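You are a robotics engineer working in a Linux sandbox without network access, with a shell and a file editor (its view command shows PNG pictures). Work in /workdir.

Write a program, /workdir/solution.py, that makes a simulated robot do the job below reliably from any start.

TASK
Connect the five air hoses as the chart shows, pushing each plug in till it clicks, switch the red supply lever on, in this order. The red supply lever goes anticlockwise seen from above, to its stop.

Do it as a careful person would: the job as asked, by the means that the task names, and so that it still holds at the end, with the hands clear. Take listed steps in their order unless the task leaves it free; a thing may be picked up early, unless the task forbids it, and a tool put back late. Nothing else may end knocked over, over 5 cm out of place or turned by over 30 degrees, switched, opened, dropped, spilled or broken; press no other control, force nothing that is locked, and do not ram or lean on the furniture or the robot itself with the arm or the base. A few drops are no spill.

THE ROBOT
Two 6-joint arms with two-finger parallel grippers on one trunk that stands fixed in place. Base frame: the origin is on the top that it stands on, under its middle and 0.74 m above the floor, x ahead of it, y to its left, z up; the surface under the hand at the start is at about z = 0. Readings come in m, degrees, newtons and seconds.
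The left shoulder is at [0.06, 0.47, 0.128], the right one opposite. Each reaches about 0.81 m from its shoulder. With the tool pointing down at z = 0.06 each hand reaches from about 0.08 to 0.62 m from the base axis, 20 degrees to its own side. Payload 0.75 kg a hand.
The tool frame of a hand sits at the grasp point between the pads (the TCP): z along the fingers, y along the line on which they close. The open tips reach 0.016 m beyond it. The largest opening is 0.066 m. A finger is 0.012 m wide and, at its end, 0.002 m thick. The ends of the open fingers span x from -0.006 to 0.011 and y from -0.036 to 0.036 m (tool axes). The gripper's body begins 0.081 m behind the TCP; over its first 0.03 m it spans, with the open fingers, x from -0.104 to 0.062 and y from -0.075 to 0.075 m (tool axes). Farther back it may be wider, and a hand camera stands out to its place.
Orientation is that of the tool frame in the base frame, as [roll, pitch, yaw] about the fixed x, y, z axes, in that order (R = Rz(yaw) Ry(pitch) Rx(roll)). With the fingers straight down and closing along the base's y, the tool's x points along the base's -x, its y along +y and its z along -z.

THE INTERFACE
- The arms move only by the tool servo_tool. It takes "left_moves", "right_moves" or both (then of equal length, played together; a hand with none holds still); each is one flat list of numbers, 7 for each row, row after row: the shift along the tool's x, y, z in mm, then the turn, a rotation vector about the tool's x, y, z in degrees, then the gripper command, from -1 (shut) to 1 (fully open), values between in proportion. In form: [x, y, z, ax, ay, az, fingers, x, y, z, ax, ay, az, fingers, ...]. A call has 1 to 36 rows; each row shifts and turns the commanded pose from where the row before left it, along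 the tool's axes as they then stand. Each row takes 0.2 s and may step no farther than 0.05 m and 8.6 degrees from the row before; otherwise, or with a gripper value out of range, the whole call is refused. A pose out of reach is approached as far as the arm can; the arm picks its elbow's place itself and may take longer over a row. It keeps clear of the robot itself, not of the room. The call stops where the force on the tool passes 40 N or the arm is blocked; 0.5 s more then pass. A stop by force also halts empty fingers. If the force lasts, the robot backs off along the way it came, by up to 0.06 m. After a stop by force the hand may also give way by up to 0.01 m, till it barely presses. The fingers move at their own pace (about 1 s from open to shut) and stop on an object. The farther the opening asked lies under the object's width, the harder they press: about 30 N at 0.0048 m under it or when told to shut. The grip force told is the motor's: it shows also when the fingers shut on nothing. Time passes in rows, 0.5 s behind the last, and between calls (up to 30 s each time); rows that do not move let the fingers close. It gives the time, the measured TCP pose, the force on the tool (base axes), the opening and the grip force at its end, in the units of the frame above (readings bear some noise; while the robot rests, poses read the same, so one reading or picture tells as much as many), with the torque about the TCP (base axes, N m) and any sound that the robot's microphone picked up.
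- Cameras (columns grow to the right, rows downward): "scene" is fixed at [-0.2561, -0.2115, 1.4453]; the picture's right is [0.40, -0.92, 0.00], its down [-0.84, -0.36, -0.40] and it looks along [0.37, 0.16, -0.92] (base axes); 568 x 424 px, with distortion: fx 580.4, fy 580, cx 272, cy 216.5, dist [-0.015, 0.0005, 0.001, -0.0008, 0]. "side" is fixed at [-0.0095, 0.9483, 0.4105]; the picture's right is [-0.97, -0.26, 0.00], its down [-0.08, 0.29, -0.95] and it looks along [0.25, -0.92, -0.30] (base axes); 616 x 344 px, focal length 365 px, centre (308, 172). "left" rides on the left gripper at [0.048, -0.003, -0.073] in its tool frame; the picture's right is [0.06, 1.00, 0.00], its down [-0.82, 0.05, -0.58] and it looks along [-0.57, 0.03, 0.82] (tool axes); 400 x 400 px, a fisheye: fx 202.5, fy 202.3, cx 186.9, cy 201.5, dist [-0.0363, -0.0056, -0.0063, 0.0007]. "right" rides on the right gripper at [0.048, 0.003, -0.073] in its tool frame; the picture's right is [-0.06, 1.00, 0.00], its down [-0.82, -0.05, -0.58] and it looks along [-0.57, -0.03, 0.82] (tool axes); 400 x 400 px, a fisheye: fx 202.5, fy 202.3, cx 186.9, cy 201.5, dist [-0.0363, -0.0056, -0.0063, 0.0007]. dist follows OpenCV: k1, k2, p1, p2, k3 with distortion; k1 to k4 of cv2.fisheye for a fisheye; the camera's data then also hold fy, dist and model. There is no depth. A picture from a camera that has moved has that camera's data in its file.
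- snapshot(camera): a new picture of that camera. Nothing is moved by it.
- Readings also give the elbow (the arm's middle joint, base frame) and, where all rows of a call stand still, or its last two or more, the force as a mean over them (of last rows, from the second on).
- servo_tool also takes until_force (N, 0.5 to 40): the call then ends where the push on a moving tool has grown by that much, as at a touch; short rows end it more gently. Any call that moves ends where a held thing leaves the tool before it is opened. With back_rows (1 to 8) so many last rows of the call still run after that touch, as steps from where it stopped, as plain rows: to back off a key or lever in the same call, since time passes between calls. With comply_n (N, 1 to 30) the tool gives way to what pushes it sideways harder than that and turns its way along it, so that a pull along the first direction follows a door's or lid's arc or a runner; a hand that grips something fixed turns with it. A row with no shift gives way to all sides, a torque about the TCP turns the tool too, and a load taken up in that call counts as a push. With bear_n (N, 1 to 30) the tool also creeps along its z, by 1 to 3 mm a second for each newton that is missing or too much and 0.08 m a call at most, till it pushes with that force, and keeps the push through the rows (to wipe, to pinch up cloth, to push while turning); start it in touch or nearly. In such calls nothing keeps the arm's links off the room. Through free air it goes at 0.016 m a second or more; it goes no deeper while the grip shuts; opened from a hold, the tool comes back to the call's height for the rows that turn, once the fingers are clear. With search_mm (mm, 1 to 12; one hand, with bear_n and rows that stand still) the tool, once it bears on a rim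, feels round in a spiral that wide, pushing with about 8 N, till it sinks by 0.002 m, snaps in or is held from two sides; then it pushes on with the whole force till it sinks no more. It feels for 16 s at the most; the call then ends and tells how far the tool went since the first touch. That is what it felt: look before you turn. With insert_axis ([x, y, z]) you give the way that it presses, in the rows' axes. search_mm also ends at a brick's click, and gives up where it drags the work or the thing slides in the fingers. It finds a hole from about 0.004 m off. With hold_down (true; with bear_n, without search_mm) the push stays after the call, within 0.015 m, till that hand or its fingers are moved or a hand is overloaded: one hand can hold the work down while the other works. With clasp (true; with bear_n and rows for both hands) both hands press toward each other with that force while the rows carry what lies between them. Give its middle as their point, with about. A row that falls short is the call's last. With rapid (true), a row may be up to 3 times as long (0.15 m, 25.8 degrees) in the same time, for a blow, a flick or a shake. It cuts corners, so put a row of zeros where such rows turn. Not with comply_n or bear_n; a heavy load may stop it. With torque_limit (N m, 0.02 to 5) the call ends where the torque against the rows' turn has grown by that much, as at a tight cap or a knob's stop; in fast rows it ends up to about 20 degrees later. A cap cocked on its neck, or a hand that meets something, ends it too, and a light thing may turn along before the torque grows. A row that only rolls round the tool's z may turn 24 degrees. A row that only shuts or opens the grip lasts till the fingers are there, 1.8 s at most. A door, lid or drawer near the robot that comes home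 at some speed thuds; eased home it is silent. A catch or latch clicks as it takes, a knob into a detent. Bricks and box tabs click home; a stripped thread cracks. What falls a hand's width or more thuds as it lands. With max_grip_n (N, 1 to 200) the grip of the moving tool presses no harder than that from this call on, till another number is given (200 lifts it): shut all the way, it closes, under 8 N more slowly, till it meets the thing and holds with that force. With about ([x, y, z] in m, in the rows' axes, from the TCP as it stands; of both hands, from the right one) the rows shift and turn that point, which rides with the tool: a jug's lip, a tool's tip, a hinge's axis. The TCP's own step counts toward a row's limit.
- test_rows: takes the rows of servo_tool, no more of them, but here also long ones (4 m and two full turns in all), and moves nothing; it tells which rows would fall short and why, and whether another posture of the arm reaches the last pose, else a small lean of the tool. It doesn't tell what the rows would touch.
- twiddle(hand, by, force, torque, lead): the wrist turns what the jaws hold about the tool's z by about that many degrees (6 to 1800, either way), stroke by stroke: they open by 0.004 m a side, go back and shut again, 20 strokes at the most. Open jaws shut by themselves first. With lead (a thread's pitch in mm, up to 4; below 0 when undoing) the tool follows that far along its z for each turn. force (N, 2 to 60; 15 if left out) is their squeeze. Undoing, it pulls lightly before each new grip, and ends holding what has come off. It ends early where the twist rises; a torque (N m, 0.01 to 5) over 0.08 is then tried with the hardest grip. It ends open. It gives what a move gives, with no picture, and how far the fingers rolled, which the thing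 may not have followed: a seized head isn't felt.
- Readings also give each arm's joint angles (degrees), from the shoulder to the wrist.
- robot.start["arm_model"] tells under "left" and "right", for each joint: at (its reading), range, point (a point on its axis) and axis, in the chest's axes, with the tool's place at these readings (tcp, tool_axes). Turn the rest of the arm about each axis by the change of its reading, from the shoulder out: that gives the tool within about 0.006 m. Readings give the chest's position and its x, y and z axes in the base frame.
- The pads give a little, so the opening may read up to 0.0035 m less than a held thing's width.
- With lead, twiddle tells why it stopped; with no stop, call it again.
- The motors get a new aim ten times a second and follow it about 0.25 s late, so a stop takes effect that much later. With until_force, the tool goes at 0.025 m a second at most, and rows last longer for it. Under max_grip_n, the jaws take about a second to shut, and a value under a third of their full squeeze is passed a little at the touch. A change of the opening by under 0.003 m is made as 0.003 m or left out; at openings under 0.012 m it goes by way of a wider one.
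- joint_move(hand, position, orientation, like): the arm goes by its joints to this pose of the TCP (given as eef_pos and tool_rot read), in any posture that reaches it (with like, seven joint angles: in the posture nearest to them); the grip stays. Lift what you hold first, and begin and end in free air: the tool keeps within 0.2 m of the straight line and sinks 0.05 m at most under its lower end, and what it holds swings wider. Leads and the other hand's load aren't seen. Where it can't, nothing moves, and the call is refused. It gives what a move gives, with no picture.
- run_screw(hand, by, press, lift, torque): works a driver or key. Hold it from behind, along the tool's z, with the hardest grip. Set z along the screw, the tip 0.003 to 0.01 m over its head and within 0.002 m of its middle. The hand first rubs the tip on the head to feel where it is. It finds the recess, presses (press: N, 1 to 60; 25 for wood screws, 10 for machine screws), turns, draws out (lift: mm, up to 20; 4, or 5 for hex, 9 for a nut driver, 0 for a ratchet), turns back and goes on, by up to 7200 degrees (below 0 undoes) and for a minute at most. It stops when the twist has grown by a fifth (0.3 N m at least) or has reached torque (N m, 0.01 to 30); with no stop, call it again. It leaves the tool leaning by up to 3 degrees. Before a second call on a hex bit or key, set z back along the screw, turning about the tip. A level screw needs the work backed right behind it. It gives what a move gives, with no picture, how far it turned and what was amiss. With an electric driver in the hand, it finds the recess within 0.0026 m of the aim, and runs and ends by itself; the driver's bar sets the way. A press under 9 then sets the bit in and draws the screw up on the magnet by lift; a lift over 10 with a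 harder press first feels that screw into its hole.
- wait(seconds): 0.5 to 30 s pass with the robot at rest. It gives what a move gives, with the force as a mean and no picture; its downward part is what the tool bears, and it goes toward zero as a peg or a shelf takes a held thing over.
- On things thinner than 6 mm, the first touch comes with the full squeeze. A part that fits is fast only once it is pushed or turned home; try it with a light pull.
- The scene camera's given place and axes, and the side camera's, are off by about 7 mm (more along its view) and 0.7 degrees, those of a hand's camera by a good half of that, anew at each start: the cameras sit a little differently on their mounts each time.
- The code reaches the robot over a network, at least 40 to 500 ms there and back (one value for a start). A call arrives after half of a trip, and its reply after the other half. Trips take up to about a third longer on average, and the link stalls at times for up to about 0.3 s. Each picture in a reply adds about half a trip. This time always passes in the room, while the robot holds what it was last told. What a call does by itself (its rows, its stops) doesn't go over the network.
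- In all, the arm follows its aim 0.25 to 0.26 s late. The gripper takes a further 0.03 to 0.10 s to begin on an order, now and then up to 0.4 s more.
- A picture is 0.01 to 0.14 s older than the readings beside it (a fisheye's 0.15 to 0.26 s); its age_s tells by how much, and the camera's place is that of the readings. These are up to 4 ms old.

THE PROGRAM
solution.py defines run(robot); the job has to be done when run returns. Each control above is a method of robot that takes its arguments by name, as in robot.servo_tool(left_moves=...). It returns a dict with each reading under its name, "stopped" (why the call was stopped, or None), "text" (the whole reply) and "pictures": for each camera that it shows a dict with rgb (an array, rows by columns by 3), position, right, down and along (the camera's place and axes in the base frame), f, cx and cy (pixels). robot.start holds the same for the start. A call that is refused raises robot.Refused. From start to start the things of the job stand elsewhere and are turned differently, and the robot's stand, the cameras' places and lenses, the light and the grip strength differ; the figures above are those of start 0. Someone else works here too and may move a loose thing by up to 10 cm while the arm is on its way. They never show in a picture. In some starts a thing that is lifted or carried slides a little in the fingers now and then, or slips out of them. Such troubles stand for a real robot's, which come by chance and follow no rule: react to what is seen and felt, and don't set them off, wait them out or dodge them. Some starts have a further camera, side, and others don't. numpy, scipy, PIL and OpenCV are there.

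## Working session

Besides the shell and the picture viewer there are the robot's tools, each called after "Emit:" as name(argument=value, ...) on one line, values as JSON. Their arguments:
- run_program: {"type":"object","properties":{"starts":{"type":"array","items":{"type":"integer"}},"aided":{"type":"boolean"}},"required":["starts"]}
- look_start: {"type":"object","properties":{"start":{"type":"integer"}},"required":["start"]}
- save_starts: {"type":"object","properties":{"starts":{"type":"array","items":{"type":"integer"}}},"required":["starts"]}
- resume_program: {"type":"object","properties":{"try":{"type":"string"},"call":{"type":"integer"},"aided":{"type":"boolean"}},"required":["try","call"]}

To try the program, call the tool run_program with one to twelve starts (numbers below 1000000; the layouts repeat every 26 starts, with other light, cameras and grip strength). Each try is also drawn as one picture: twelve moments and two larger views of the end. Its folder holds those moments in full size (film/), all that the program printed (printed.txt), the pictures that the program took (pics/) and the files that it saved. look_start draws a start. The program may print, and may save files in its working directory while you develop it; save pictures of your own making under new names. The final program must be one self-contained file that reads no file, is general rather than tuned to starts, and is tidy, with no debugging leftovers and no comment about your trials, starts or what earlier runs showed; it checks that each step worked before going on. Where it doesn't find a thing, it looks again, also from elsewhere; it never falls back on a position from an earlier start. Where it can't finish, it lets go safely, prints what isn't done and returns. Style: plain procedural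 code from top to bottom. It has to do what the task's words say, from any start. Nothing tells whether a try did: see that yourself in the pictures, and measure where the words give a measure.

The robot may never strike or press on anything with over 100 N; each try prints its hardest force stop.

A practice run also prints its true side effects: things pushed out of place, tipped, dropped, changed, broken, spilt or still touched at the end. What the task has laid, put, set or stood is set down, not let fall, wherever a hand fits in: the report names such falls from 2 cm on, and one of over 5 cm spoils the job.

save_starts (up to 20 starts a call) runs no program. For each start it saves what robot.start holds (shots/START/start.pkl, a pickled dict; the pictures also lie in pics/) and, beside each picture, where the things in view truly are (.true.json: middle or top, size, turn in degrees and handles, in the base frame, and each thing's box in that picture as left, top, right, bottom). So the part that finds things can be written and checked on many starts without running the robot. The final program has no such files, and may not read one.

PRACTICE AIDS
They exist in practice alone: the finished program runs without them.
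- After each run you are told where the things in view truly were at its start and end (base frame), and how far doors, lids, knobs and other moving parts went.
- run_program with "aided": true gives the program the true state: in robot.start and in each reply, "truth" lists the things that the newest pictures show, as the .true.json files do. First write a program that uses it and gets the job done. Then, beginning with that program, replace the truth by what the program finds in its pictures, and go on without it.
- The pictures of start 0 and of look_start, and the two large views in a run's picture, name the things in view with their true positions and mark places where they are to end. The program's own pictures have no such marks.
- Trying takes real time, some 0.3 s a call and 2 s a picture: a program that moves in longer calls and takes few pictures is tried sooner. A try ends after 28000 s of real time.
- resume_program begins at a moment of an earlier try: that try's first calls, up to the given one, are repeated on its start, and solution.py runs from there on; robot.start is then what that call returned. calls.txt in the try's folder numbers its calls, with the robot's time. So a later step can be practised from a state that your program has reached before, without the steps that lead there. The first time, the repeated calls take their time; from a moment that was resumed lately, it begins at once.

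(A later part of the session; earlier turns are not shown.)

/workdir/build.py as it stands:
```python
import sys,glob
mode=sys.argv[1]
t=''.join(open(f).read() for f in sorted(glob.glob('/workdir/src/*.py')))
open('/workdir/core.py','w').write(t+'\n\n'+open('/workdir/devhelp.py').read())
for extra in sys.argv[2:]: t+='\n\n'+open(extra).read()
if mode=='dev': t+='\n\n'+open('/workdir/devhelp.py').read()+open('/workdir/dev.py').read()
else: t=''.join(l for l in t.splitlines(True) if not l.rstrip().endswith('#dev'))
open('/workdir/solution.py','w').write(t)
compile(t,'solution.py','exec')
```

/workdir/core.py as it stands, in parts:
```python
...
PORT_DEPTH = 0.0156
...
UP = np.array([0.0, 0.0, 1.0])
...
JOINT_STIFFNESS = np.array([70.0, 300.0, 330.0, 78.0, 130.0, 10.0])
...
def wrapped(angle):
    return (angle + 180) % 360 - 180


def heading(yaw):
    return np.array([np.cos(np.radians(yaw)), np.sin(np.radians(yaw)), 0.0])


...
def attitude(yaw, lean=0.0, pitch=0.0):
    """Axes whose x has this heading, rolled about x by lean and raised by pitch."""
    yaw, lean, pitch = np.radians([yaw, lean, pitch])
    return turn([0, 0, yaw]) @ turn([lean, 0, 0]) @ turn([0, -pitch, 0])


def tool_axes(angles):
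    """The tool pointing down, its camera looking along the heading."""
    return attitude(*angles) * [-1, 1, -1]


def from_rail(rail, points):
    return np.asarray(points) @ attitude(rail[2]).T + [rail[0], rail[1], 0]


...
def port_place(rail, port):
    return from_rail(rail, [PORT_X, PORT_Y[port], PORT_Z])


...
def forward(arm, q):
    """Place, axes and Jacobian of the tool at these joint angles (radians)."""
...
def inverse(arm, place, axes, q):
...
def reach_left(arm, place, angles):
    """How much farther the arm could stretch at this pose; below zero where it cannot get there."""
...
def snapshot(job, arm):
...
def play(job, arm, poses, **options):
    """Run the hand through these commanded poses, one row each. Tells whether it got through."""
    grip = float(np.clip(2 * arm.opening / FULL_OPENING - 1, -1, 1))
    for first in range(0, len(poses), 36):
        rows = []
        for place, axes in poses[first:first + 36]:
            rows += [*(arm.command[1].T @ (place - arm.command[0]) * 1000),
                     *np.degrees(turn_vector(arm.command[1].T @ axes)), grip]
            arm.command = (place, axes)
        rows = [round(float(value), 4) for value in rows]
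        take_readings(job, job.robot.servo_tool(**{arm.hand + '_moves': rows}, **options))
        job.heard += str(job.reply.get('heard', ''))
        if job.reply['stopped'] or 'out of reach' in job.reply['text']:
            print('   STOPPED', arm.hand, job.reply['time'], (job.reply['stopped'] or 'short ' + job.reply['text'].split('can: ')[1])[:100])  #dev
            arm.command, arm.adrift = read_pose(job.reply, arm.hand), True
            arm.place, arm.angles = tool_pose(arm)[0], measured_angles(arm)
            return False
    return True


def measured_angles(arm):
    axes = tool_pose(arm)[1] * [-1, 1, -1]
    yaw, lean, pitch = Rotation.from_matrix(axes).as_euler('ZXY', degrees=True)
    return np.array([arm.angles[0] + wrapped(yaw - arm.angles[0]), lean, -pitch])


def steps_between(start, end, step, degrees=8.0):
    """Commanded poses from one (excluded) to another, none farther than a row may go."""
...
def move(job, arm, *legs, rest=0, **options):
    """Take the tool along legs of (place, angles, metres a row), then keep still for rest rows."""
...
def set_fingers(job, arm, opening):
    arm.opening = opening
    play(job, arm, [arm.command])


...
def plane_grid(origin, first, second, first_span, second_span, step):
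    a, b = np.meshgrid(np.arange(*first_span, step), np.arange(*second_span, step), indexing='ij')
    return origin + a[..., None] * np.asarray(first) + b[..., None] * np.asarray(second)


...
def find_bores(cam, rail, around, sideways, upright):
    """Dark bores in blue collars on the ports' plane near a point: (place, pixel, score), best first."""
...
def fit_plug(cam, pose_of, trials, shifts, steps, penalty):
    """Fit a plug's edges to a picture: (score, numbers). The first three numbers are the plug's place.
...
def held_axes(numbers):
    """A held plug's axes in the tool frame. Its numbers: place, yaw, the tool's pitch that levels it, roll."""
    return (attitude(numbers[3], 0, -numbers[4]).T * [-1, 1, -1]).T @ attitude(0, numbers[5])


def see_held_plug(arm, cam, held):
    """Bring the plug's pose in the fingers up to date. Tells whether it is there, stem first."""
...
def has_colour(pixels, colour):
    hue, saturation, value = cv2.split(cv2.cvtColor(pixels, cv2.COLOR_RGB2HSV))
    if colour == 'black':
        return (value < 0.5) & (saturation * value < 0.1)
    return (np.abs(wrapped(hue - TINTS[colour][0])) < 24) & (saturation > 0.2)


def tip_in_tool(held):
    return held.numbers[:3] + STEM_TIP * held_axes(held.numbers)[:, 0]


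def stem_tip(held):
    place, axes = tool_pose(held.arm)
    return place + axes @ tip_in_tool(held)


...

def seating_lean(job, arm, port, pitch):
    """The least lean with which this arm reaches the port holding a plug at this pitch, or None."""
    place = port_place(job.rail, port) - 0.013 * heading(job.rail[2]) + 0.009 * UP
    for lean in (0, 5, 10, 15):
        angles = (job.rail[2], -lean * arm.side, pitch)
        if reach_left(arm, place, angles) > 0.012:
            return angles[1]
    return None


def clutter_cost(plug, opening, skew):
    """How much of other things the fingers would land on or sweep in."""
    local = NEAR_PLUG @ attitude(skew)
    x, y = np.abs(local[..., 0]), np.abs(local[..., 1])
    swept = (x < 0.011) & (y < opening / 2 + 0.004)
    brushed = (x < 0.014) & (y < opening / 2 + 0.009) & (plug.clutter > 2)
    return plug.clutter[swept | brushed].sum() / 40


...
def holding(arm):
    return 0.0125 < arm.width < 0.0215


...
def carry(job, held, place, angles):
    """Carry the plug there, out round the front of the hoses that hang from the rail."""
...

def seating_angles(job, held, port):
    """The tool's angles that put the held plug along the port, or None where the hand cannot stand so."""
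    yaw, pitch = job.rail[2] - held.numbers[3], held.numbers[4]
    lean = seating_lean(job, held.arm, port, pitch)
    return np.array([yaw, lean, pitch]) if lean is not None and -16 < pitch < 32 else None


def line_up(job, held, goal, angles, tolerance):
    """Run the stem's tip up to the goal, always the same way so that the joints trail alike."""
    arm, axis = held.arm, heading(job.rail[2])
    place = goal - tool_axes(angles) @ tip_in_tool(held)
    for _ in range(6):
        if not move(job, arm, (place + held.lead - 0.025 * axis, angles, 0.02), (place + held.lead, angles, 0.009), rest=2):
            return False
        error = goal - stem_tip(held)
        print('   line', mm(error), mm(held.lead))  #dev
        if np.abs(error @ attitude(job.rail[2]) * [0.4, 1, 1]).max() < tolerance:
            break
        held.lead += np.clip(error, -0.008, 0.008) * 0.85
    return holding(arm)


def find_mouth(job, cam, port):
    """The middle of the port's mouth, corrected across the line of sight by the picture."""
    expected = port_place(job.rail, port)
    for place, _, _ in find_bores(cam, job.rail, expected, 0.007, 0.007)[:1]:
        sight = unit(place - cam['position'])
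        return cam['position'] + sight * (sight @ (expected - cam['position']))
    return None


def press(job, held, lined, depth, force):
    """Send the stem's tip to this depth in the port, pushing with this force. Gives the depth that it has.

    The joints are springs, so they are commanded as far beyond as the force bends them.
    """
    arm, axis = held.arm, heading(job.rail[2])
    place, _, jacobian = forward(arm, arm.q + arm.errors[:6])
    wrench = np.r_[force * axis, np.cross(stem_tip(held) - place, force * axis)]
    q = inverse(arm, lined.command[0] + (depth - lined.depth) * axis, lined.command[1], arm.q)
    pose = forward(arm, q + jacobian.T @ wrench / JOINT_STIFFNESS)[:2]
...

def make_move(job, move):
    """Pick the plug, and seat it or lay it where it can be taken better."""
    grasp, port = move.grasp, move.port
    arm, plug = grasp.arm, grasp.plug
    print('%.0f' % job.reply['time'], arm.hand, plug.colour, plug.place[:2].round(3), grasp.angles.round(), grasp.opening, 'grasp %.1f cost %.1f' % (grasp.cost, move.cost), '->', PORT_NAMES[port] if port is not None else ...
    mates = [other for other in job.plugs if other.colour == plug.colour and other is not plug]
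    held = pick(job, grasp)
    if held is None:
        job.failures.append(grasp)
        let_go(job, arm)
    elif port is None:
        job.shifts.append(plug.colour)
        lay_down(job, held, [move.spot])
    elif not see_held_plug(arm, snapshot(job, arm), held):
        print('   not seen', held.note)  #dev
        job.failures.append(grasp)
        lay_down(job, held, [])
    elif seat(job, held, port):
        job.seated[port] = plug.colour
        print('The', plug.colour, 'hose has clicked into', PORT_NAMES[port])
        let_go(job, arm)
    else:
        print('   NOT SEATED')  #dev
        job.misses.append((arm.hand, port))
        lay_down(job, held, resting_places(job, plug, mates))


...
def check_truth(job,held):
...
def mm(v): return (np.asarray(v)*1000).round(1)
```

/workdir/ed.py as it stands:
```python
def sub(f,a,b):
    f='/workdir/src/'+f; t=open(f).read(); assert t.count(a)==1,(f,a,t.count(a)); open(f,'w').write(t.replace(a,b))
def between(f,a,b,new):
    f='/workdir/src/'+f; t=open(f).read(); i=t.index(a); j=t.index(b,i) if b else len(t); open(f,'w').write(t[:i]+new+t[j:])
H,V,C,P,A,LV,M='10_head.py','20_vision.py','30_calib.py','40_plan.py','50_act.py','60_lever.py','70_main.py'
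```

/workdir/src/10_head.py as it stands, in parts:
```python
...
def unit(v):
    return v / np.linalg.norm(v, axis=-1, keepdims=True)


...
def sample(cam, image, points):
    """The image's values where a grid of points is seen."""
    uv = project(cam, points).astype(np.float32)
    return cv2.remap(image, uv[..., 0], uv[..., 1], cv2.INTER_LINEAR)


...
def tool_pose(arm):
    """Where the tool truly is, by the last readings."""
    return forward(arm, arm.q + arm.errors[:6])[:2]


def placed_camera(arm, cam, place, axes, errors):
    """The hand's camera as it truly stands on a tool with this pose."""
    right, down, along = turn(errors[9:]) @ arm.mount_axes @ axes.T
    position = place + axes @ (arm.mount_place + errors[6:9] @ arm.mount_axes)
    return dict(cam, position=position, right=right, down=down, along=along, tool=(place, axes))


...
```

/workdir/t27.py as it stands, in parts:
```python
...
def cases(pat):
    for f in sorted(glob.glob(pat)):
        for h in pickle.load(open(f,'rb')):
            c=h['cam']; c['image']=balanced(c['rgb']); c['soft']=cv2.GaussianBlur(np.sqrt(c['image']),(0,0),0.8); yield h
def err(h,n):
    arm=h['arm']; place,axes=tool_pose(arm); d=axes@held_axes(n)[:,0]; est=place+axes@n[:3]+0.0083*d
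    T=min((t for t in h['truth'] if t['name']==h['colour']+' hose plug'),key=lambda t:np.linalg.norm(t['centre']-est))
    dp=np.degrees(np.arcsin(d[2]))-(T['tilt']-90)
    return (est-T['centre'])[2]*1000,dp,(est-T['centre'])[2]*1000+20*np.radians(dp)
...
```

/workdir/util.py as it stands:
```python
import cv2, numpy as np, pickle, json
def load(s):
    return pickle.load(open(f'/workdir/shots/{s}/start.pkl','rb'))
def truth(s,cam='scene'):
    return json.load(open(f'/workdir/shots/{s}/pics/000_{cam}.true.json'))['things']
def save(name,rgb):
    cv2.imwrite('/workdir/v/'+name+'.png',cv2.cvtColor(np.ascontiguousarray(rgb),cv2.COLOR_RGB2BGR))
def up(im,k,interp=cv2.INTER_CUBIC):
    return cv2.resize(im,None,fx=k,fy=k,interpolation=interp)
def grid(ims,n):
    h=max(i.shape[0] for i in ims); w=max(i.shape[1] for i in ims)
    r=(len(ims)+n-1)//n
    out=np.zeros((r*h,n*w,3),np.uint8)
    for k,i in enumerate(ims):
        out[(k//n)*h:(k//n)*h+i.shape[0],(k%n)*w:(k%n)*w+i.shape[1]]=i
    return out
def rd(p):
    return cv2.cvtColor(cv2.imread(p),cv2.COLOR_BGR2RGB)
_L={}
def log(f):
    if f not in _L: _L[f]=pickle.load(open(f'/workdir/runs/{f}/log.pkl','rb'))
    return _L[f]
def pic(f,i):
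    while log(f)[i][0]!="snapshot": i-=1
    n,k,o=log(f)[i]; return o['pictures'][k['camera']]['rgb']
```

```bash
cd /workdir && cat t27.py harvest.py rp.py | head -120; ls sets; grep -n "wrist_of\|elbow_at_wall" src/*.py
```

```text
from util import *; from core import *
import glob,sys,core
np.set_printoptions(precision=1,suppress=True,linewidth=200)
def cases(pat):
    for f in sorted(glob.glob(pat)):
        for h in pickle.load(open(f,'rb')):
            c=h['cam']; c['image']=balanced(c['rgb']); c['soft']=cv2.GaussianBlur(np.sqrt(c['image']),(0,0),0.8); yield h
def err(h,n):
    arm=h['arm']; place,axes=tool_pose(arm); d=axes@held_axes(n)[:,0]; est=place+axes@n[:3]+0.0083*d
    T=min((t for t in h['truth'] if t['name']==h['colour']+' hose plug'),key=lambda t:np.linalg.norm(t['centre']-est))
    dp=np.degrees(np.arcsin(d[2]))-(T['tilt']-90)
    return (est-T['centre'])[2]*1000,dp,(est-T['centre'])[2]*1000+20*np.radians(dp)
if __name__=='__main__':
    E=[]
    for h in cases('sets/held_012*'):
        held=Record(arm=h['arm'],colour=h['colour'],numbers=h['before'].copy())
        ok=see_held_plug(h['arm'],h['cam'],held); e=err(h,held.numbers); E.append((*e,h['first']))
        if not ok or abs(e[1])>6 or abs(e[2])>1.8 or 'body 1.00' not in held.note: print(h['f'][-2:],h['i'],h['colour'],'first' if h['first'] else '',ok,held.note,'w%.1f'%(h['arm'].width*1000),held.numbers[:3]*1000,held.numbers[3:],'was %.0f'%h['before'][4],'zerr %.1f dp %.1f tipz %.1f'%e)
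    E=np.array(E)
    for k in (1,0): e=E[(E[:,3]==k)&(abs(E[:,1])<10)]; print(k,len(e),e.mean(0).round(2)*10,e.std(0).round(2)*10)
# python3 harvest.py folder -> sets/held_<folder>.pkl
from rp import *
import copy
f=sys.argv[1]; m=module(f); r=Replay(f); H=[]; orig=m.see_held_plug
def hook(arm,cam,held,*a,**k):
    c={k:v for k,v in cam.items() if k not in('soft','image','free','things')}
    a2=copy.copy(arm); a2.fingers=None
    H.append(dict(f=f,i=r.i,arm=a2,cam=c,before=held.numbers.copy(),colour=held.colour,truth=r.truth,first=not hasattr(held,'note')))
    return orig(arm,cam,held,*a,**k)
m.see_held_plug=hook
go(m,r); pickle.dump(H,open(f'sets/held_{f}.pkl','wb')); print(f,len(H))
# replay a run with its own solution.py, with hooks
import sys, io, contextlib, importlib.util
from util import *; from replay import *
def module(folder):
    spec=importlib.util.spec_from_file_location('sol',f'/workdir/runs/{folder}/solution.py'); m=importlib.util.module_from_spec(spec); spec.loader.exec_module(m); return m
def go(m,r):
    with contextlib.redirect_stdout(io.StringIO()):
        try: m._main(r)
        except End as e: print(e,file=sys.stderr)
def stops(folder):
    L=pickle.load(open(f'/workdir/runs/{folder}/log.pkl','rb'))
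    for i,(n,k,o) in enumerate(L):
        if o.get('stopped') or o.get('heard'):
            h='left' if 'left_moves' in k else 'right'
            print(i,h,o['time'],o[h+'_eef_pos'],o[h+'_tool_rot'],o.get('heard'),str(o['stopped'])[:110])
010_start0.pkl
010_start5.pkl
011_start0.pkl
011_start12.pkl
011_start3.pkl
011_start5.pkl
held_012_start0.pkl
held_012_start12.pkl
held_012_start3.pkl
held_012_start5.pkl
```

```bash
cd /workdir && cat > e1.py <<'EOF'
from ed import *
between(V,'def see_held_plug','def has_colour','''def see_held_plug(arm, cam, held):
    """Bring the plug's pose in the fingers up to date. Tells whether it is there, stem first."""
    on_tool, last = placed_camera(arm, cam, np.zeros(3), np.eye(3), arm.errors), held.numbers
    sight = unit(last[:3] - on_tool['position'])
    ways = np.eye(6)
    ways[0, :3], ways[2, :3] = np.cross([0, 1, 0], sight), sight
    shifts = np.array(list(product(np.arange(-12, 12.1, 0.8), (-1, -0.5, 0, 0.5, 1), (-3, 0, 3)))) @ ways[:3, :3] / 1000
    trials = [np.r_[last[0], 0, last[2], 0, last[4] + change, roll] for change in range(-18, 19, 6)
              for roll in ((0, -12, 12) if arm.width > 0.0157 else (30, -18, 18))]

    def surprise(n):
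        return ((n[4] - last[4]) / PP) ** 2 / 100 + ((n[2] - last[2]) / PZ) ** 2 / 100

    score, numbers = fit_plug(on_tool, lambda n: (n[:3], held_axes(n)), trials, shifts,
                              np.diag([0.0005, 0.0003, 0.0015, 1.0, 3.0, 5.0]) @ ways, surprise)
    place, axes = numbers[:3], held_axes(np.r_[numbers[:5], 0])
    body = plane_grid(np.zeros(3), [1, 0, 0], [0, 1, 0], (-0.002, 0.008), (-0.004, 0.0045), 0.002)
    hose = plane_grid(np.zeros(3), [0, 1, 0], [1, 0, 0], (-0.002, 0.0025), (-0.0275, -0.024), 0.001)
    on_body, on_hose = (has_colour(sample(on_tool, cam['image'], place + grid @ axes.T), held.colour).mean()
                        for grid in (body, hose))
    held.note = 'score %.2f body %.2f hose %.2f' % (score, on_body, on_hose)  #dev
    if score < 0.33 or on_body < 0.3 or on_hose < 0.2:
        return False
    held.numbers = numbers
    return True


''')
EOF
python3 e1.py; python3 build.py dev; cat > t28.py <<'EOF'
from t27 import *
import sys
# chain the fits as the program would
C=list(cases('sets/held_012*'))
for PP,PZ in eval(sys.argv[1]):
    core.PP,core.PZ=PP,PZ; E=[]; prev=None
    for h in C:
        held=Record(arm=h['arm'],colour=h['colour'],numbers=h['before'].copy() if h['first'] else prev.copy())
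        ok=see_held_plug(h['arm'],h['cam'],held); prev=held.numbers; e=err(h,held.numbers)
        x=(tool_pose(h['arm'])[0])[0]
        E.append((*e,h['first'],ok,h['i']))
        if len(sys.argv)>2 and (not ok or abs(e[1])>6 or abs(e[2])>1.6): print(h['f'][-2:],h['i'],h['colour'],'first' if h['first'] else '',ok,held.note,held.numbers[:3]*1000,held.numbers[3:],'zerr %.1f dp %.1f tipz %.1f'%e)
    E=np.array(E)
    for k in (1,0):
        e=E[(E[:,3]==k)]; print(PP,PZ,k,len(e),'ok',e[:,4].sum(),'tipz med %.2f mad %.2f n>1.6 %d | dp med %.1f mad %.1f n>6 %d'%(np.median(e[:,2]),np.median(abs(e[:,2]-np.median(e[:,2]))),(abs(e[:,2])>1.6).sum(),np.median(e[:,1]),np.median(abs(e[:,1]-np.median(e[:,1]))),(abs(e[:,1])>6).sum()))
EOF
(time python3 t28.py "[(14,1),(14,0.004)]") 2>&1 | head -8 & python3 t28.py "[(14,0.002),(8,0.004)]"; wait
```

```text
14 1 1 60 ok 60.0 tipz med -0.14 mad 0.53 n>1.6 11 | dp med 0.3 mad 1.4 n>6 2
14 1 0 96 ok 96.0 tipz med 0.10 mad 0.54 n>1.6 8 | dp med 1.6 mad 1.1 n>6 0
14 0.004 1 60 ok 59.0 tipz med -0.22 mad 0.59 n>1.6 9 | dp med 0.3 mad 1.2 n>6 1
14 0.004 0 96 ok 96.0 tipz med 0.12 mad 0.52 n>1.6 11 | dp med 1.6 mad 0.9 n>6 0

real	0m55.291s
user	0m46.843s
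sys	0m7.970s
14 0.002 1 60 ok 60.0 tipz med -0.28 mad 0.47 n>1.6 10 | dp med 0.1 mad 1.2 n>6 2
14 0.002 0 96 ok 96.0 tipz med 0.05 mad 0.59 n>1.6 7 | dp med 1.4 mad 1.1 n>6 0
8 0.004 1 60 ok 60.0 tipz med -0.19 mad 0.52 n>1.6 9 | dp med 0.4 mad 1.0 n>6 2
8 0.004 0 96 ok 96.0 tipz med 0.07 mad 0.58 n>1.6 8 | dp med 1.2 mad 1.3 n>6 0
```

```bash
cd /workdir && cat > e2.py <<'EOF'
from ed import *
sub(V,"return ((n[4] - last[4]) / PP) ** 2 / 100 + ((n[2] - last[2]) / PZ) ** 2 / 100","return (((n[4] - last[4]) / 10) ** 2 + ((n[2] - last[2]) / 0.003) ** 2) / 100")
sub(H,'''def measured_angles(arm):
    axes = tool_pose(arm)[1] * [-1, 1, -1]
    yaw, lean, pitch = Rotation.from_matrix(axes).as_euler('ZXY', degrees=True)
    return np.array([arm.angles[0] + wrapped(yaw - arm.angles[0]), lean, -pitch])


''','')
sub(H,'''def from_rail(rail, points):''','''def tool_angles(axes, near):
    """The angles of a tool with these axes, the heading within half a turn of that of near."""
    yaw, lean, pitch = Rotation.from_matrix(axes * [-1, 1, -1]).as_euler('ZXY', degrees=True)
    return np.array([near[0] + wrapped(yaw - near[0]), lean, -pitch])


def from_rail(rail, points):''')
sub(H,"arm.place, arm.angles = tool_pose(arm)[0], measured_angles(arm)","arm.place, arm.angles = tool_pose(arm)[0], tool_angles(tool_pose(arm)[1], arm.angles)")
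between(P,'def seating_lean','def clutter_cost','''def seating_lean(job, arm, port, pitch, spare=0.02):
    """The least lean with which this arm reaches the port holding a plug at this pitch, or None."""
    place = port_place(job.rail, port) - 0.013 * heading(job.rail[2]) + 0.009 * UP
    for lean in (0, 5, 10, 15):
        angles = (job.rail[2], -lean * arm.side, pitch)
        if reach_left(arm, place, angles) > spare:
            return angles[1]
    return None


''')
between(A,'def seating_angles','def make_move','''def seating_angles(job, held, port):
    """The tool's angles that put the held plug along the port, or None where the hand cannot stand so."""
    yaw, pitch = job.rail[2] - held.numbers[3], held.numbers[4]
    for spare in (0.02, 0.012, 0.003):
        lean = seating_lean(job, held.arm, port, pitch, spare)
        if lean is not None and -16 < pitch < 32:
            return np.array([yaw, lean, pitch])
    return None


def find_mouth(job, cam, port):
    """The middle of the port's mouth, corrected across the line of sight by the picture."""
    expected = port_place(job.rail, port)
    for place, _, _ in find_bores(cam, job.rail, expected, 0.007, 0.007)[:1]:
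        sight = unit(place - cam['position'])
        return cam['position'] + sight * (sight @ (expected - cam['position']))
    return None


def likely_offset(misses):
    """Where to aim, from the mouth as it is seen, given where the stem has already met the port's face."""
    spots = plane_grid(np.zeros(3), [0, 1, 0], [0, 0, 1], (-0.004, 0.0041), (-0.004, 0.0041), 0.0005).reshape(-1, 3)
    odds = 1 / (1 + (spots[:, 1] / 0.0017) ** 2 + (spots[:, 2] / 0.0024) ** 2) ** 3
    for miss in misses:
        odds *= 1 - 0.9 * np.exp(-(np.linalg.norm((spots - miss)[:, 1:], axis=1) / 0.0014) ** 4)
    return spots[((np.linalg.norm(spots[:, None] - spots, axis=2) < 0.0012) @ odds).argmax()]


def pushing_pose(job, held, depth, force):
    """Where to send the tool so that the stem's tip stands at this depth in the port and pushes with this force.

    The joints are springs, so they are commanded as far beyond as the force bends them.
    """
    arm, axis, axes = held.arm, heading(job.rail[2]), tool_axes(held.angles)
    tip = axes @ tip_in_tool(held)
    q = inverse(arm, held.aim + depth * axis - tip + held.lead, axes, arm.q)
    torques = forward(arm, q)[2].T @ np.r_[force * axis, np.cross(tip, force * axis)]
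    place, axes, _ = forward(arm, q + torques / JOINT_STIFFNESS)
    return place, tool_angles(axes, held.angles)


def steer(job, held, depth, forces=(0,), step=0.045):
    """Send the stem's tip to this depth, with these forces in turn, and make up for how far it trails.

    Leaves in held.tip where it has got to: its depth, and how far it is left of the aim and above it.
    """
    rail_axes = attitude(job.rail[2])
    through = move(job, held.arm, *[(*pushing_pose(job, held, depth, force), step) for force in forces], rest=1)
    held.tip = (stem_tip(held) - held.aim) @ rail_axes
    in_free_air = depth < -0.002
    held.lead += rail_axes @ (np.clip([depth, 0, 0] - held.tip, -0.004, 0.004) * [0.5 * in_free_air, 0.5, 0.5])
    print('   press %.1f %d' % (depth * 1000, max(forces)), mm(held.tip), mm(held.lead), held.arm.force, mm(held.arm.width), 'SNAP' * ('snap' in job.heard))  #dev
    return through and holding(held.arm)


def line_up(job, held):
    """Bring the stem onto the port's axis a little before it, coming from behind as it will go on."""
    return all(steer(job, held, depth, step=0.006) for depth in (-0.04, -0.032, -0.026, -0.022, -0.019))


def creep_up(job, held):
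    """Close in on the port's face in short steps, and once more if the stem arrives off the axis."""
    for again in range(3):
        if again and not steer(job, held, -0.022, step=0.006):
            return False
        if not all(steer(job, held, depth) for depth in np.arange(-0.0155, -0.002, 0.0025)):
            return False
        if np.linalg.norm(held.tip[1:]) < 0.001:
            break
    return True


def feel_in(job, held):
    """Push the stem in, harder only as long as it gives way. Tells whether it is in the bore."""
    for depth, force, reached in ((-0.0005, 0, -1), (0.002, 0, -1), (0.004, 2, -1), (0.005, 4, 0.0015),
                                  (0.006, 8, 0.003), (0.008, 13, 0.0055)):
        if not steer(job, held, depth, [force]) or held.tip[0] < reached:
            return False
    return True


def grip_again(job, held):
    """Let a plug that sticks half way settle in the port, and take it afresh a little farther back."""
    arm, tip = held.arm, stem_tip(held)
    set_fingers(job, arm, 0.026)
    steer(job, held, held.tip[0] - 0.003)
    set_fingers(job, arm, 0.0)
    held.numbers[:3] += (tip - stem_tip(held)) @ tool_pose(arm)[1]
    print('   again')  #dev
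    return holding(arm) and steer(job, held, held.tip[0] + 0.004, [10])


def push_home(job, held):
    """Push in short thrusts, each harder than the last, until the plug clicks. Ends with the force eased off."""
    for grip, peaks in enumerate(((18, 23, 28), (18, 23, 28, 32), (23, 28, 32))):
        if grip and not grip_again(job, held):
            break
        for peak in peaks:
            if 'snap' in job.heard or held.tip[0] > PORT_DEPTH + 0.005:
                break
            if not steer(job, held, min(held.tip[0] + 0.003, PORT_DEPTH), [peak, peak, 13]):
                break
        steer(job, held, held.tip[0] - 0.002, step=0.02)
        if 'snap' in job.heard or held.tip[0] < 0.004:
            break
    return 'snap' in job.heard


def seat(job, held, port):
    """Put the held plug into the port. Tells whether it clicked home."""
    arm, mouth, misses = held.arm, port_place(job.rail, port), []
    held.aim, held.lead, held.angles = mouth, np.array([0.002, 0.0, 0.002]), seating_angles(job, held, port)
    job.heard = ''
    if held.angles is None or not carry(job, held, mouth - 0.085 * heading(job.rail[2]) + 0.012 * UP, held.angles):
        return False
    for _ in range(7):
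        if not line_up(job, held):
            break
        cam = snapshot(job, arm)
        seen = see_held_plug(arm, cam, held)
        print('   held', seen, held.note, mm(held.numbers[:3]), held.numbers[3:].round(1), check_truth(job, held))  #dev
        before, held.angles = held.angles, seating_angles(job, held, port)
        if not seen or held.angles is None:
            break
        if np.abs(held.angles - before).max() > 6:
            continue
        found = find_mouth(job, cam, port)
        print('   mouth', None if found is None else mm(found - port_place(job.rail, port)), mm(likely_offset(misses)))  #dev
        mouth = mouth if found is None else found
        held.aim = mouth + attitude(job.rail[2]) @ likely_offset(misses)
        if not creep_up(job, held):
            break
        entered = feel_in(job, held)
        if entered and push_home(job, held):
            return True
        if not entered:
            misses.append((stem_tip(held) - mouth) @ attitude(job.rail[2]))
    move(job, arm, (tool_pose(arm)[0] - 0.04 * heading(job.rail[2]), before if held.angles is None else held.angles, 0.01), rest=1)
    return False


''')
sub(M,"1500","2500")
EOF
python3 e2.py; python3 build.py dev; python3 - <<'EOF'
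import sys; sys.path.insert(0,'/workdir')
from core import *
m=[]
for i in range(6):
    a=likely_offset(m); print(mm(a)); m.append(a)
EOF
```

```text
[0. 0. 0.]
[ 0.  0. -1.]
[0.  0.  1.5]
[ 0.  -1.5  0. ]
[0.  1.5 0. ]
[ 0.   0.  -2.5]
```

Emit:
run_program(starts=[0,1,2,3,4,6,7,12], aided=true)

```text
start 0: the program ran to its end; ended at 1507 s after 976 calls; force stops 15, the hardest at 56 N; side effects: none; picture: runs/016_start0/film.png
truly, at the start (base frame, m): green air hose middle [0.302, 0.149, 0.003]; green hose plug middle [0.281, 0.33, 0.008], turned 100.0 degrees; green hose plug middle [0.316, -0.033, 0.008], turned -90.0 degrees; blue air hose middle [0.259, -0.111, 0.007]; blue hose plug middle [0.277, 0.071, 0.008], turned 177.0 degrees; blue hose plug middle [0.215, -0.289, 0.008], turned -14.0 degrees; yellow air hose middle [0.125, 0.202, 0.003]; yellow hose plug middle [0.167, 0.38, 0.008], turned 33.0 degrees; yellow hose plug middle [0.083, 0.023, 0.008], turned 47.0 degrees; red air hose middle [0.266, 0.301, 0.003]; red hose plug middle [0.271, 0.484, 0.008], turned 57.0 degrees; red hose plug middle [0.261, 0.119, 0.008], turned 42.0 degrees; black air hose middle [0.265, -0.135, 0.003]; black hose plug middle [0.25, 0.046, 0.008], turned 128.0 degrees; black hose plug middle [0.284, -0.315, 0.008], turned 79.0 degrees; red supply lever middle [0.419, 0.155, 0.09], turned to 0.0 degrees (shut 0.0, open 90.0)
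truly, at the end (base frame, m): green air hose middle [0.264, 0.234, 0.024]; green hose plug middle [0.362, 0.264, 0.045], turned -82.0 degrees; green hose plug middle [0.362, 0.194, 0.045], turned -90.0 degrees; blue air hose middle [0.297, -0.043, 0.022]; blue hose plug middle [0.34, -0.002, 0.008], turned 157.0 degrees; blue hose plug middle [0.361, 0.027, 0.045], turned 90.0 degrees; yellow air hose middle [0.284, 0.195, 0.035]; yellow hose plug middle [0.362, 0.309, 0.045], turned -110.0 degrees; yellow hose plug middle [0.362, 0.074, 0.045], turned 90.0 degrees; red air hose middle [0.271, -0.063, 0.02]; red hose plug middle [0.361, -0.019, 0.045], turned -103.0 degrees; red hose plug middle [0.362, -0.139, 0.045], turned 83.0 degrees; black air hose middle [0.273, -0.156, 0.027]; black hose plug middle [0.362, -0.066, 0.045], turned 109.0 degrees; black hose plug middle [0.362, -0.253, 0.045], turned -86.0 degrees; red supply lever middle [0.419, 0.155, 0.09], turned to 0.0 degrees (shut 0.0, open 90.0)
truly, parts that move: red supply lever turns from 0 (shut) to 90 (open) degrees: 0 at the start, 0 to 0 on the way, 0 at the end
seated 9 notseated 0 stops 25 | Not done: not connected: blue hose to SUPPLY P2; the supply lever is left off | cpu 71 wall 2281 calls 977

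start 1: the program ran to its end; ended at 954 s after 661 calls; force stops 0; side effects: none; picture: runs/016_start1/film.png
truly, at the start (base frame, m): green air hose middle [0.351, 0.288, 0.003]; green hose plug middle [0.354, 0.471, 0.008], turned 94.0 degrees; green hose plug middle [0.347, 0.105, 0.008], turned 37.0 degrees; blue air hose middle [0.082, -0.136, 0.003]; blue hose plug middle [0.098, 0.047, 0.008], turned 62.0 degrees; blue hose plug middle [0.066, -0.318, 0.008], turned 32.0 degrees; yellow air hose middle [0.212, 0.14, 0.003]; yellow hose plug middle [0.205, 0.323, 0.008], turned 49.0 degrees; yellow hose plug middle [0.219, -0.043, 0.008], turned 62.0 degrees; red air hose middle [0.315, 0.219, 0.003]; red hose plug middle [0.316, 0.402, 0.008], turned 59.0 degrees; red hose plug middle [0.314, 0.036, 0.008], turned 44.0 degrees; black air hose middle [0.228, -0.188, 0.003]; black hose plug middle [0.167, -0.015, 0.008], turned 114.0 degrees; black hose plug middle [0.289, -0.36, 0.008], turned 57.0 degrees; red supply lever middle [0.419, 0.155, 0.09], turned to 0.0 degrees (shut 0.0, open 90.0)
truly, at the end (base frame, m): green air hose middle [0.263, 0.232, 0.024]; green hose plug middle [0.362, 0.264, 0.045], turned -92.0 degrees; green hose plug middle [0.362, 0.194, 0.045], turned 128.0 degrees; blue air hose middle [0.315, 0.095, 0.041]; blue hose plug middle [0.362, 0.144, 0.045], turned 90.0 degrees; blue hose plug middle [0.362, 0.027, 0.045], turned 91.0 degrees; yellow air hose middle [0.284, 0.194, 0.035]; yellow hose plug middle [0.362, 0.309, 0.045], turned -88.0 degrees; yellow hose plug middle [0.362, 0.074, 0.045], turned -7.0 degrees; red air hose middle [0.266, -0.075, 0.026]; red hose plug middle [0.362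, -0.019, 0.045], turned 82.0 degrees; red hose plug middle [0.362, -0.139, 0.045], turned -91.0 degrees; black air hose middle [0.272, -0.157, 0.031]; black hose plug middle [0.362, -0.066, 0.045], turned -49.0 degrees; black hose plug middle [0.362, -0.253, 0.045], turned 119.0 degrees; red supply lever middle [0.433, 0.168, 0.09], turned to 86.3 degrees (shut 0.0, open 90.0)
truly, parts that move: red supply lever turns from 0 (shut) to 90 (open) degrees: 0 at the start, 0 to 86.3 on the way, 86.3 at the end
seated 10 notseated 0 stops 8 | All five hoses are connected and the supply is on. | cpu 32 wall 1432 calls 662

start 2: the program ran to its end; ended at 678 s after 487 calls; force stops 0; side effects: none; picture: runs/016_start2/film.png
truly, at the start (base frame, m): green air hose middle [0.301, 0.303, 0.003]; green hose plug middle [0.348, 0.479, 0.008], turned 151.0 degrees; green hose plug middle [0.274, 0.122, 0.008], turned 1.0 degrees; blue air hose middle [0.23, -0.152, 0.003]; blue hose plug middle [0.277, 0.025, 0.008], turned 52.0 degrees; blue hose plug middle [0.182, -0.329, 0.008], turned 22.0 degrees; yellow air hose middle [0.058, 0.147, 0.003]; yellow hose plug middle [0.042, 0.329, 0.008], turned 52.0 degrees; yellow hose plug middle [0.074, -0.035, 0.008], turned 65.0 degrees; red air hose middle [0.247, 0.218, 0.003]; red hose plug middle [0.293, 0.396, 0.008], turned 49.0 degrees; red hose plug middle [0.206, 0.04, 0.008], turned 20.0 degrees; black air hose middle [0.267, -0.282, 0.003]; black hose plug middle [0.267, -0.099, 0.008], turned 95.0 degrees; black hose plug middle [0.265, -0.465, 0.008], turned 37.0 degrees; red supply lever middle [0.369, 0.155, 0.09], turned to 0.0 degrees (shut 0.0, open 90.0)
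truly, at the end (base frame, m): green air hose middle [0.213, 0.232, 0.024]; green hose plug middle [0.312, 0.264, 0.045], turned -74.0 degrees; green hose plug middle [0.312, 0.194, 0.045], turned 137.0 degrees; blue air hose middle [0.224, 0.077, 0.016]; blue hose plug middle [0.301, 0.039, 0.008], turned 51.0 degrees; blue hose plug middle [0.312, 0.027, 0.045], turned -94.0 degrees; yellow air hose middle [0.233, 0.193, 0.035]; yellow hose plug middle [0.312, 0.309, 0.045], turned 91.0 degrees; yellow hose plug middle [0.312, 0.074, 0.045], turned 90.0 degrees; red air hose middle [0.222, -0.068, 0.02]; red hose plug middle [0.312, -0.019, 0.045], turned -109.0 degrees; red hose plug middle [0.312, -0.139, 0.045], turned -50.0 degrees; black air hose middle [0.224, -0.155, 0.027]; black hose plug middle [0.312, -0.066, 0.045], turned -88.0 degrees; black hose plug middle [0.312, -0.253, 0.045], turned 88.0 degrees; red supply lever middle [0.369, 0.155, 0.09], turned to 0.0 degrees (shut 0.0, open 90.0)
truly, parts that move: red supply lever turns from 0 (shut) to 90 (open) degrees: 0 at the start, 0 to 0 on the way, 0 at the end
seated 9 notseated 0 stops 7 | Not done: not connected: blue hose to SUPPLY P2; the supply lever is left off | cpu 32 wall 975 calls 488

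start 3: the program ran to its end; ended at 1136 s after 640 calls; force stops 0; side effects: none; picture: runs/016_start3/film.png
truly, at the start (base frame, m): green air hose middle [0.271, 0.136, 0.003]; green hose plug middle [0.253, 0.318, 0.008], turned 107.0 degrees; green hose plug middle [0.28, -0.046, 0.008], turned 48.0 degrees; blue air hose middle [0.285, -0.288, 0.003]; blue hose plug middle [0.261, -0.106, 0.008], turned 75.0 degrees; blue hose plug middle [0.31, -0.469, 0.008], turned 45.0 degrees; yellow air hose middle [0.133, 0.109, 0.003]; yellow hose plug middle [0.113, 0.289, 0.008], turned 140.0 degrees; yellow hose plug middle [0.202, -0.058, 0.008], turned -156.0 degrees; red air hose middle [0.274, 0.296, 0.003]; red hose plug middle [0.256, 0.478, 0.008], turned 62.0 degrees; red hose plug middle [0.291, 0.114, 0.008], turned 41.0 degrees; black air hose middle [0.146, -0.182, 0.009]; black hose plug middle [0.223, -0.02, 0.009], turned 58.0 degrees; black hose plug middle [0.108, -0.36, 0.008], turned -3.0 degrees; red supply lever middle [0.369, 0.105, 0.09], turned to 0.0 degrees (shut 0.0, open 90.0)
truly, at the end (base frame, m): green air hose middle [0.243, 0.206, 0.028]; green hose plug middle [0.312, 0.214, 0.045], turned -67.0 degrees; green hose plug middle [0.312, 0.144, 0.045], turned -90.0 degrees; blue air hose middle [0.218, 0.037, 0.022]; blue hose plug middle [0.312, 0.094, 0.045], turned 65.0 degrees; blue hose plug middle [0.312, -0.023, 0.045], turned 89.0 degrees; yellow air hose middle [0.235, 0.142, 0.031]; yellow hose plug middle [0.312, 0.259, 0.045], turned 113.0 degrees; yellow hose plug middle [0.312, 0.024, 0.045], turned -20.0 degrees; red air hose middle [0.215, -0.123, 0.028]; red hose plug middle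 [0.312, -0.069, 0.045], turned -44.0 degrees; red hose plug middle [0.312, -0.189, 0.045], turned -79.0 degrees; black air hose middle [0.222, -0.206, 0.032]; black hose plug middle [0.312, -0.116, 0.045], turned 90.0 degrees; black hose plug middle [0.312, -0.303, 0.045], turned 97.0 degrees; red supply lever middle [0.383, 0.119, 0.09], turned to 90.0 degrees (shut 0.0, open 90.0)
truly, parts that move: red supply lever turns from 0 (shut) to 90 (open) degrees: 0 at the start, 0 to 90 on the way, 90 at the end
seated 10 notseated 0 stops 4 | All five hoses are connected and the supply is on. | cpu 49 wall 1559 calls 641

start 4: the program ran to its end; ended at 1252 s after 799 calls; force stops 0; side effects: none; picture: runs/016_start4/film.png
truly, at the start (base frame, m): green air hose middle [0.307, 0.179, 0.003]; green hose plug middle [0.299, 0.362, 0.008], turned 120.0 degrees; green hose plug middle [0.314, -0.004, 0.008], turned 23.0 degrees; blue air hose middle [0.075, -0.12, 0.003]; blue hose plug middle [0.054, 0.062, 0.008], turned 73.0 degrees; blue hose plug middle [0.097, -0.302, 0.008], turned 43.0 degrees; yellow air hose middle [0.205, 0.31, 0.003]; yellow hose plug middle [0.205, 0.493, 0.008], turned 46.0 degrees; yellow hose plug middle [0.205, 0.127, 0.008], turned 60.0 degrees; red air hose middle [0.342, 0.305, 0.003]; red hose plug middle [0.35, 0.488, 0.008], turned 67.0 degrees; red hose plug middle [0.354, 0.123, 0.008], turned 26.0 degrees; black air hose middle [0.224, -0.239, 0.003]; black hose plug middle [0.237, -0.056, 0.008], turned 91.0 degrees; black hose plug middle [0.211, -0.421, 0.008], turned 34.0 degrees; red supply lever middle [0.419, 0.155, 0.09], turned to 0.0 degrees (shut 0.0, open 90.0)
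truly, at the end (base frame, m): green air hose middle [0.262, 0.235, 0.027]; green hose plug middle [0.362, 0.264, 0.045], turned -85.0 degrees; green hose plug middle [0.362, 0.194, 0.045], turned -82.0 degrees; blue air hose middle [0.267, 0.097, 0.025]; blue hose plug middle [0.362, 0.144, 0.045], turned -77.0 degrees; blue hose plug middle [0.361, 0.027, 0.045], turned -76.0 degrees; yellow air hose middle [0.285, 0.193, 0.031]; yellow hose plug middle [0.362, 0.309, 0.045], turned -100.0 degrees; yellow hose plug middle [0.362, 0.074, 0.045], turned 46.0 degrees; red air hose middle [0.266, -0.079, 0.028]; red hose plug middle [0.362, -0.139, 0.045], turned 90.0 degrees; red hose plug middle [0.362, -0.019, 0.045], turned -90.0 degrees; black air hose middle [0.272, -0.157, 0.031]; black hose plug middle [0.362, -0.066, 0.045], turned 89.0 degrees; black hose plug middle [0.362, -0.253, 0.045], turned 90.0 degrees; red supply lever middle [0.433, 0.169, 0.09], turned to 90.0 degrees (shut 0.0, open 90.0)
truly, parts that move: red supply lever turns from 0 (shut) to 90 (open) degrees: 0 at the start, 0 to 90 on the way, 90 at the end
seated 10 notseated 1 stops 15 | All five hoses are connected and the supply is on. | cpu 41 wall 1803 calls 800

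start 6: the program ran to its end; ended at 689 s after 509 calls; force stops 0; side effects: none; picture: runs/016_start6/film.png
truly, at the start (base frame, m): green air hose middle [0.359, 0.319, 0.003]; green hose plug middle [0.398, 0.498, 0.008], turned 83.0 degrees; green hose plug middle [0.321, 0.14, 0.008], turned 25.0 degrees; blue air hose middle [0.136, -0.186, 0.003]; blue hose plug middle [0.112, -0.005, 0.008], turned 74.0 degrees; blue hose plug middle [0.16, -0.367, 0.008], turned 44.0 degrees; yellow air hose middle [0.233, 0.291, 0.003]; yellow hose plug middle [0.287, 0.466, 0.008], turned 29.0 degrees; yellow hose plug middle [0.18, 0.116, 0.008], turned 43.0 degrees; red air hose middle [0.272, 0.174, 0.003]; red hose plug middle [0.327, 0.348, 0.008], turned 42.0 degrees; red hose plug middle [0.216, 0.0, 0.008], turned 27.0 degrees; black air hose middle [0.291, -0.153, 0.003]; black hose plug middle [0.333, 0.025, 0.008], turned 82.0 degrees; black hose plug middle [0.248, -0.331, 0.008], turned 24.0 degrees; red supply lever middle [0.419, 0.155, 0.09], turned to 0.0 degrees (shut 0.0, open 90.0)
truly, at the end (base frame, m): green air hose middle [0.262, 0.228, 0.026]; green hose plug middle [0.362, 0.264, 0.045], turned 108.0 degrees; green hose plug middle [0.362, 0.194, 0.045], turned -91.0 degrees; blue air hose middle [0.266, 0.085, 0.026]; blue hose plug middle [0.362, 0.144, 0.045], turned 90.0 degrees; blue hose plug middle [0.362, 0.027, 0.045], turned 93.0 degrees; yellow air hose middle [0.285, 0.195, 0.034]; yellow hose plug middle [0.362, 0.309, 0.045], turned -125.0 degrees; yellow hose plug middle [0.362, 0.074, 0.045], turned 91.0 degrees; red air hose middle [0.267, -0.071, 0.03]; red hose plug middle [0.362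, -0.019, 0.045], turned 136.0 degrees; red hose plug middle [0.362, -0.139, 0.045], turned -94.0 degrees; black air hose middle [0.274, -0.154, 0.029]; black hose plug middle [0.362, -0.066, 0.045], turned -90.0 degrees; black hose plug middle [0.362, -0.253, 0.045], turned 178.0 degrees; red supply lever middle [0.433, 0.169, 0.09], turned to 90.0 degrees (shut 0.0, open 90.0)
truly, parts that move: red supply lever turns from 0 (shut) to 90 (open) degrees: 0 at the start, 0 to 90 on the way, 90 at the end
seated 10 notseated 0 stops 6 | All five hoses are connected and the supply is on. | cpu 30 wall 1007 calls 510

start 7: the program ran to its end; ended at 960 s after 585 calls; force stops 0; side effects: none; picture: runs/016_start7/film.png
truly, at the start (base frame, m): green air hose middle [0.357, 0.269, 0.003]; green hose plug middle [0.387, 0.45, 0.008], turned -56.0 degrees; green hose plug middle [0.329, 0.088, 0.008], turned -76.0 degrees; blue air hose middle [0.179, -0.108, 0.003]; blue hose plug middle [0.127, 0.067, 0.008], turned 83.0 degrees; blue hose plug middle [0.23, -0.284, 0.008], turned 53.0 degrees; yellow air hose middle [0.2, 0.158, 0.003]; yellow hose plug middle [0.208, 0.341, 0.008], turned 42.0 degrees; yellow hose plug middle [0.191, -0.025, 0.008], turned 56.0 degrees; red air hose middle [0.257, 0.233, 0.003]; red hose plug middle [0.294, 0.412, 0.008], turned 48.0 degrees; red hose plug middle [0.22, 0.053, 0.008], turned 33.0 degrees; black air hose middle [0.313, -0.191, 0.003]; black hose plug middle [0.305, -0.008, 0.008], turned 98.0 degrees; black hose plug middle [0.321, -0.374, 0.008], turned 40.0 degrees; red supply lever middle [0.419, 0.155, 0.09], turned to 0.0 degrees (shut 0.0, open 90.0)
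truly, at the end (base frame, m): green air hose middle [0.263, 0.232, 0.024]; green hose plug middle [0.362, 0.264, 0.045], turned 169.0 degrees; green hose plug middle [0.362, 0.194, 0.045], turned 133.0 degrees; blue air hose middle [0.265, 0.09, 0.028]; blue hose plug middle [0.362, 0.144, 0.045], turned 91.0 degrees; blue hose plug middle [0.362, 0.027, 0.045], turned 90.0 degrees; yellow air hose middle [0.284, 0.195, 0.035]; yellow hose plug middle [0.362, 0.309, 0.045], turned 87.0 degrees; yellow hose plug middle [0.362, 0.074, 0.045], turned -171.0 degrees; red air hose middle [0.265, -0.075, 0.028]; red hose plug middle [0.362, -0.019, 0.045], turned 89.0 degrees; red hose plug middle [0.362, -0.139, 0.045], turned 90.0 degrees; black air hose middle [0.272, -0.156, 0.03]; black hose plug middle [0.362, -0.066, 0.045], turned 90.0 degrees; black hose plug middle [0.362, -0.253, 0.045], turned -131.0 degrees; red supply lever middle [0.433, 0.169, 0.09], turned to 90.0 degrees (shut 0.0, open 90.0)
truly, parts that move: red supply lever turns from 0 (shut) to 90 (open) degrees: 0 at the start, 0 to 90 on the way, 90 at the end
seated 10 notseated 0 stops 3 | All five hoses are connected and the supply is on. | cpu 32 wall 1328 calls 586

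start 12: the program ran to its end; ended at 1192 s after 750 calls; force stops 13, the hardest at 55 N; side effects: none; picture: runs/016_start12/film.png
truly, at the start (base frame, m): green air hose middle [0.218, 0.233, 0.003]; green hose plug middle [0.235, 0.415, 0.008], turned 90.0 degrees; green hose plug middle [0.201, 0.051, 0.008], turned 32.0 degrees; blue air hose middle [0.184, -0.305, 0.003]; blue hose plug middle [0.185, -0.122, 0.008], turned 67.0 degrees; blue hose plug middle [0.183, -0.488, 0.008], turned 37.0 degrees; yellow air hose middle [0.2, 0.346, 0.003]; yellow hose plug middle [0.236, 0.525, 0.008], turned 35.0 degrees; yellow hose plug middle [0.163, 0.166, 0.008], turned 49.0 degrees; red air hose middle [0.041, 0.133, 0.003]; red hose plug middle [0.011, 0.313, 0.008], turned 69.0 degrees; red hose plug middle [0.07, -0.048, 0.008], turned 54.0 degrees; black air hose middle [0.125, -0.172, 0.003]; black hose plug middle [0.126, 0.011, 0.008], turned 95.0 degrees; black hose plug middle [0.124, -0.355, 0.008], turned 37.0 degrees; red supply lever middle [0.319, 0.155, 0.09], turned to 0.0 degrees (shut 0.0, open 90.0)
truly, at the end (base frame, m): green air hose middle [0.163, 0.229, 0.024]; green hose plug middle [0.262, 0.264, 0.045], turned -105.0 degrees; green hose plug middle [0.262, 0.194, 0.045], turned 67.0 degrees; blue air hose middle [0.122, 0.088, 0.02]; blue hose plug middle [0.258, 0.144, 0.045], turned 91.0 degrees; blue hose plug middle [0.151, 0.085, 0.009], turned 95.0 degrees; yellow air hose middle [0.191, 0.198, 0.036]; yellow hose plug middle [0.262, 0.309, 0.045], turned 90.0 degrees; yellow hose plug middle [0.262, 0.074, 0.045], turned 89.0 degrees; red air hose middle [0.165, -0.076, 0.027]; red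 hose plug middle [0.262, -0.019, 0.045], turned -88.0 degrees; red hose plug middle [0.262, -0.139, 0.045], turned 72.0 degrees; black air hose middle [0.237, -0.195, 0.066]; black hose plug middle [0.262, -0.253, 0.045], turned 90.0 degrees; black hose plug middle [0.262, -0.066, 0.045], turned -90.0 degrees; red supply lever middle [0.333, 0.169, 0.09], turned to 90.0 degrees (shut 0.0, open 90.0)
truly, parts that move: red supply lever turns from 0 (shut) to 90 (open) degrees: 0 at the start, 0 to 90 on the way, 90 at the end
seated 10 notseated 2 stops 19 | All five hoses are connected and the supply is on. | cpu 65 wall 1990 calls 751
```

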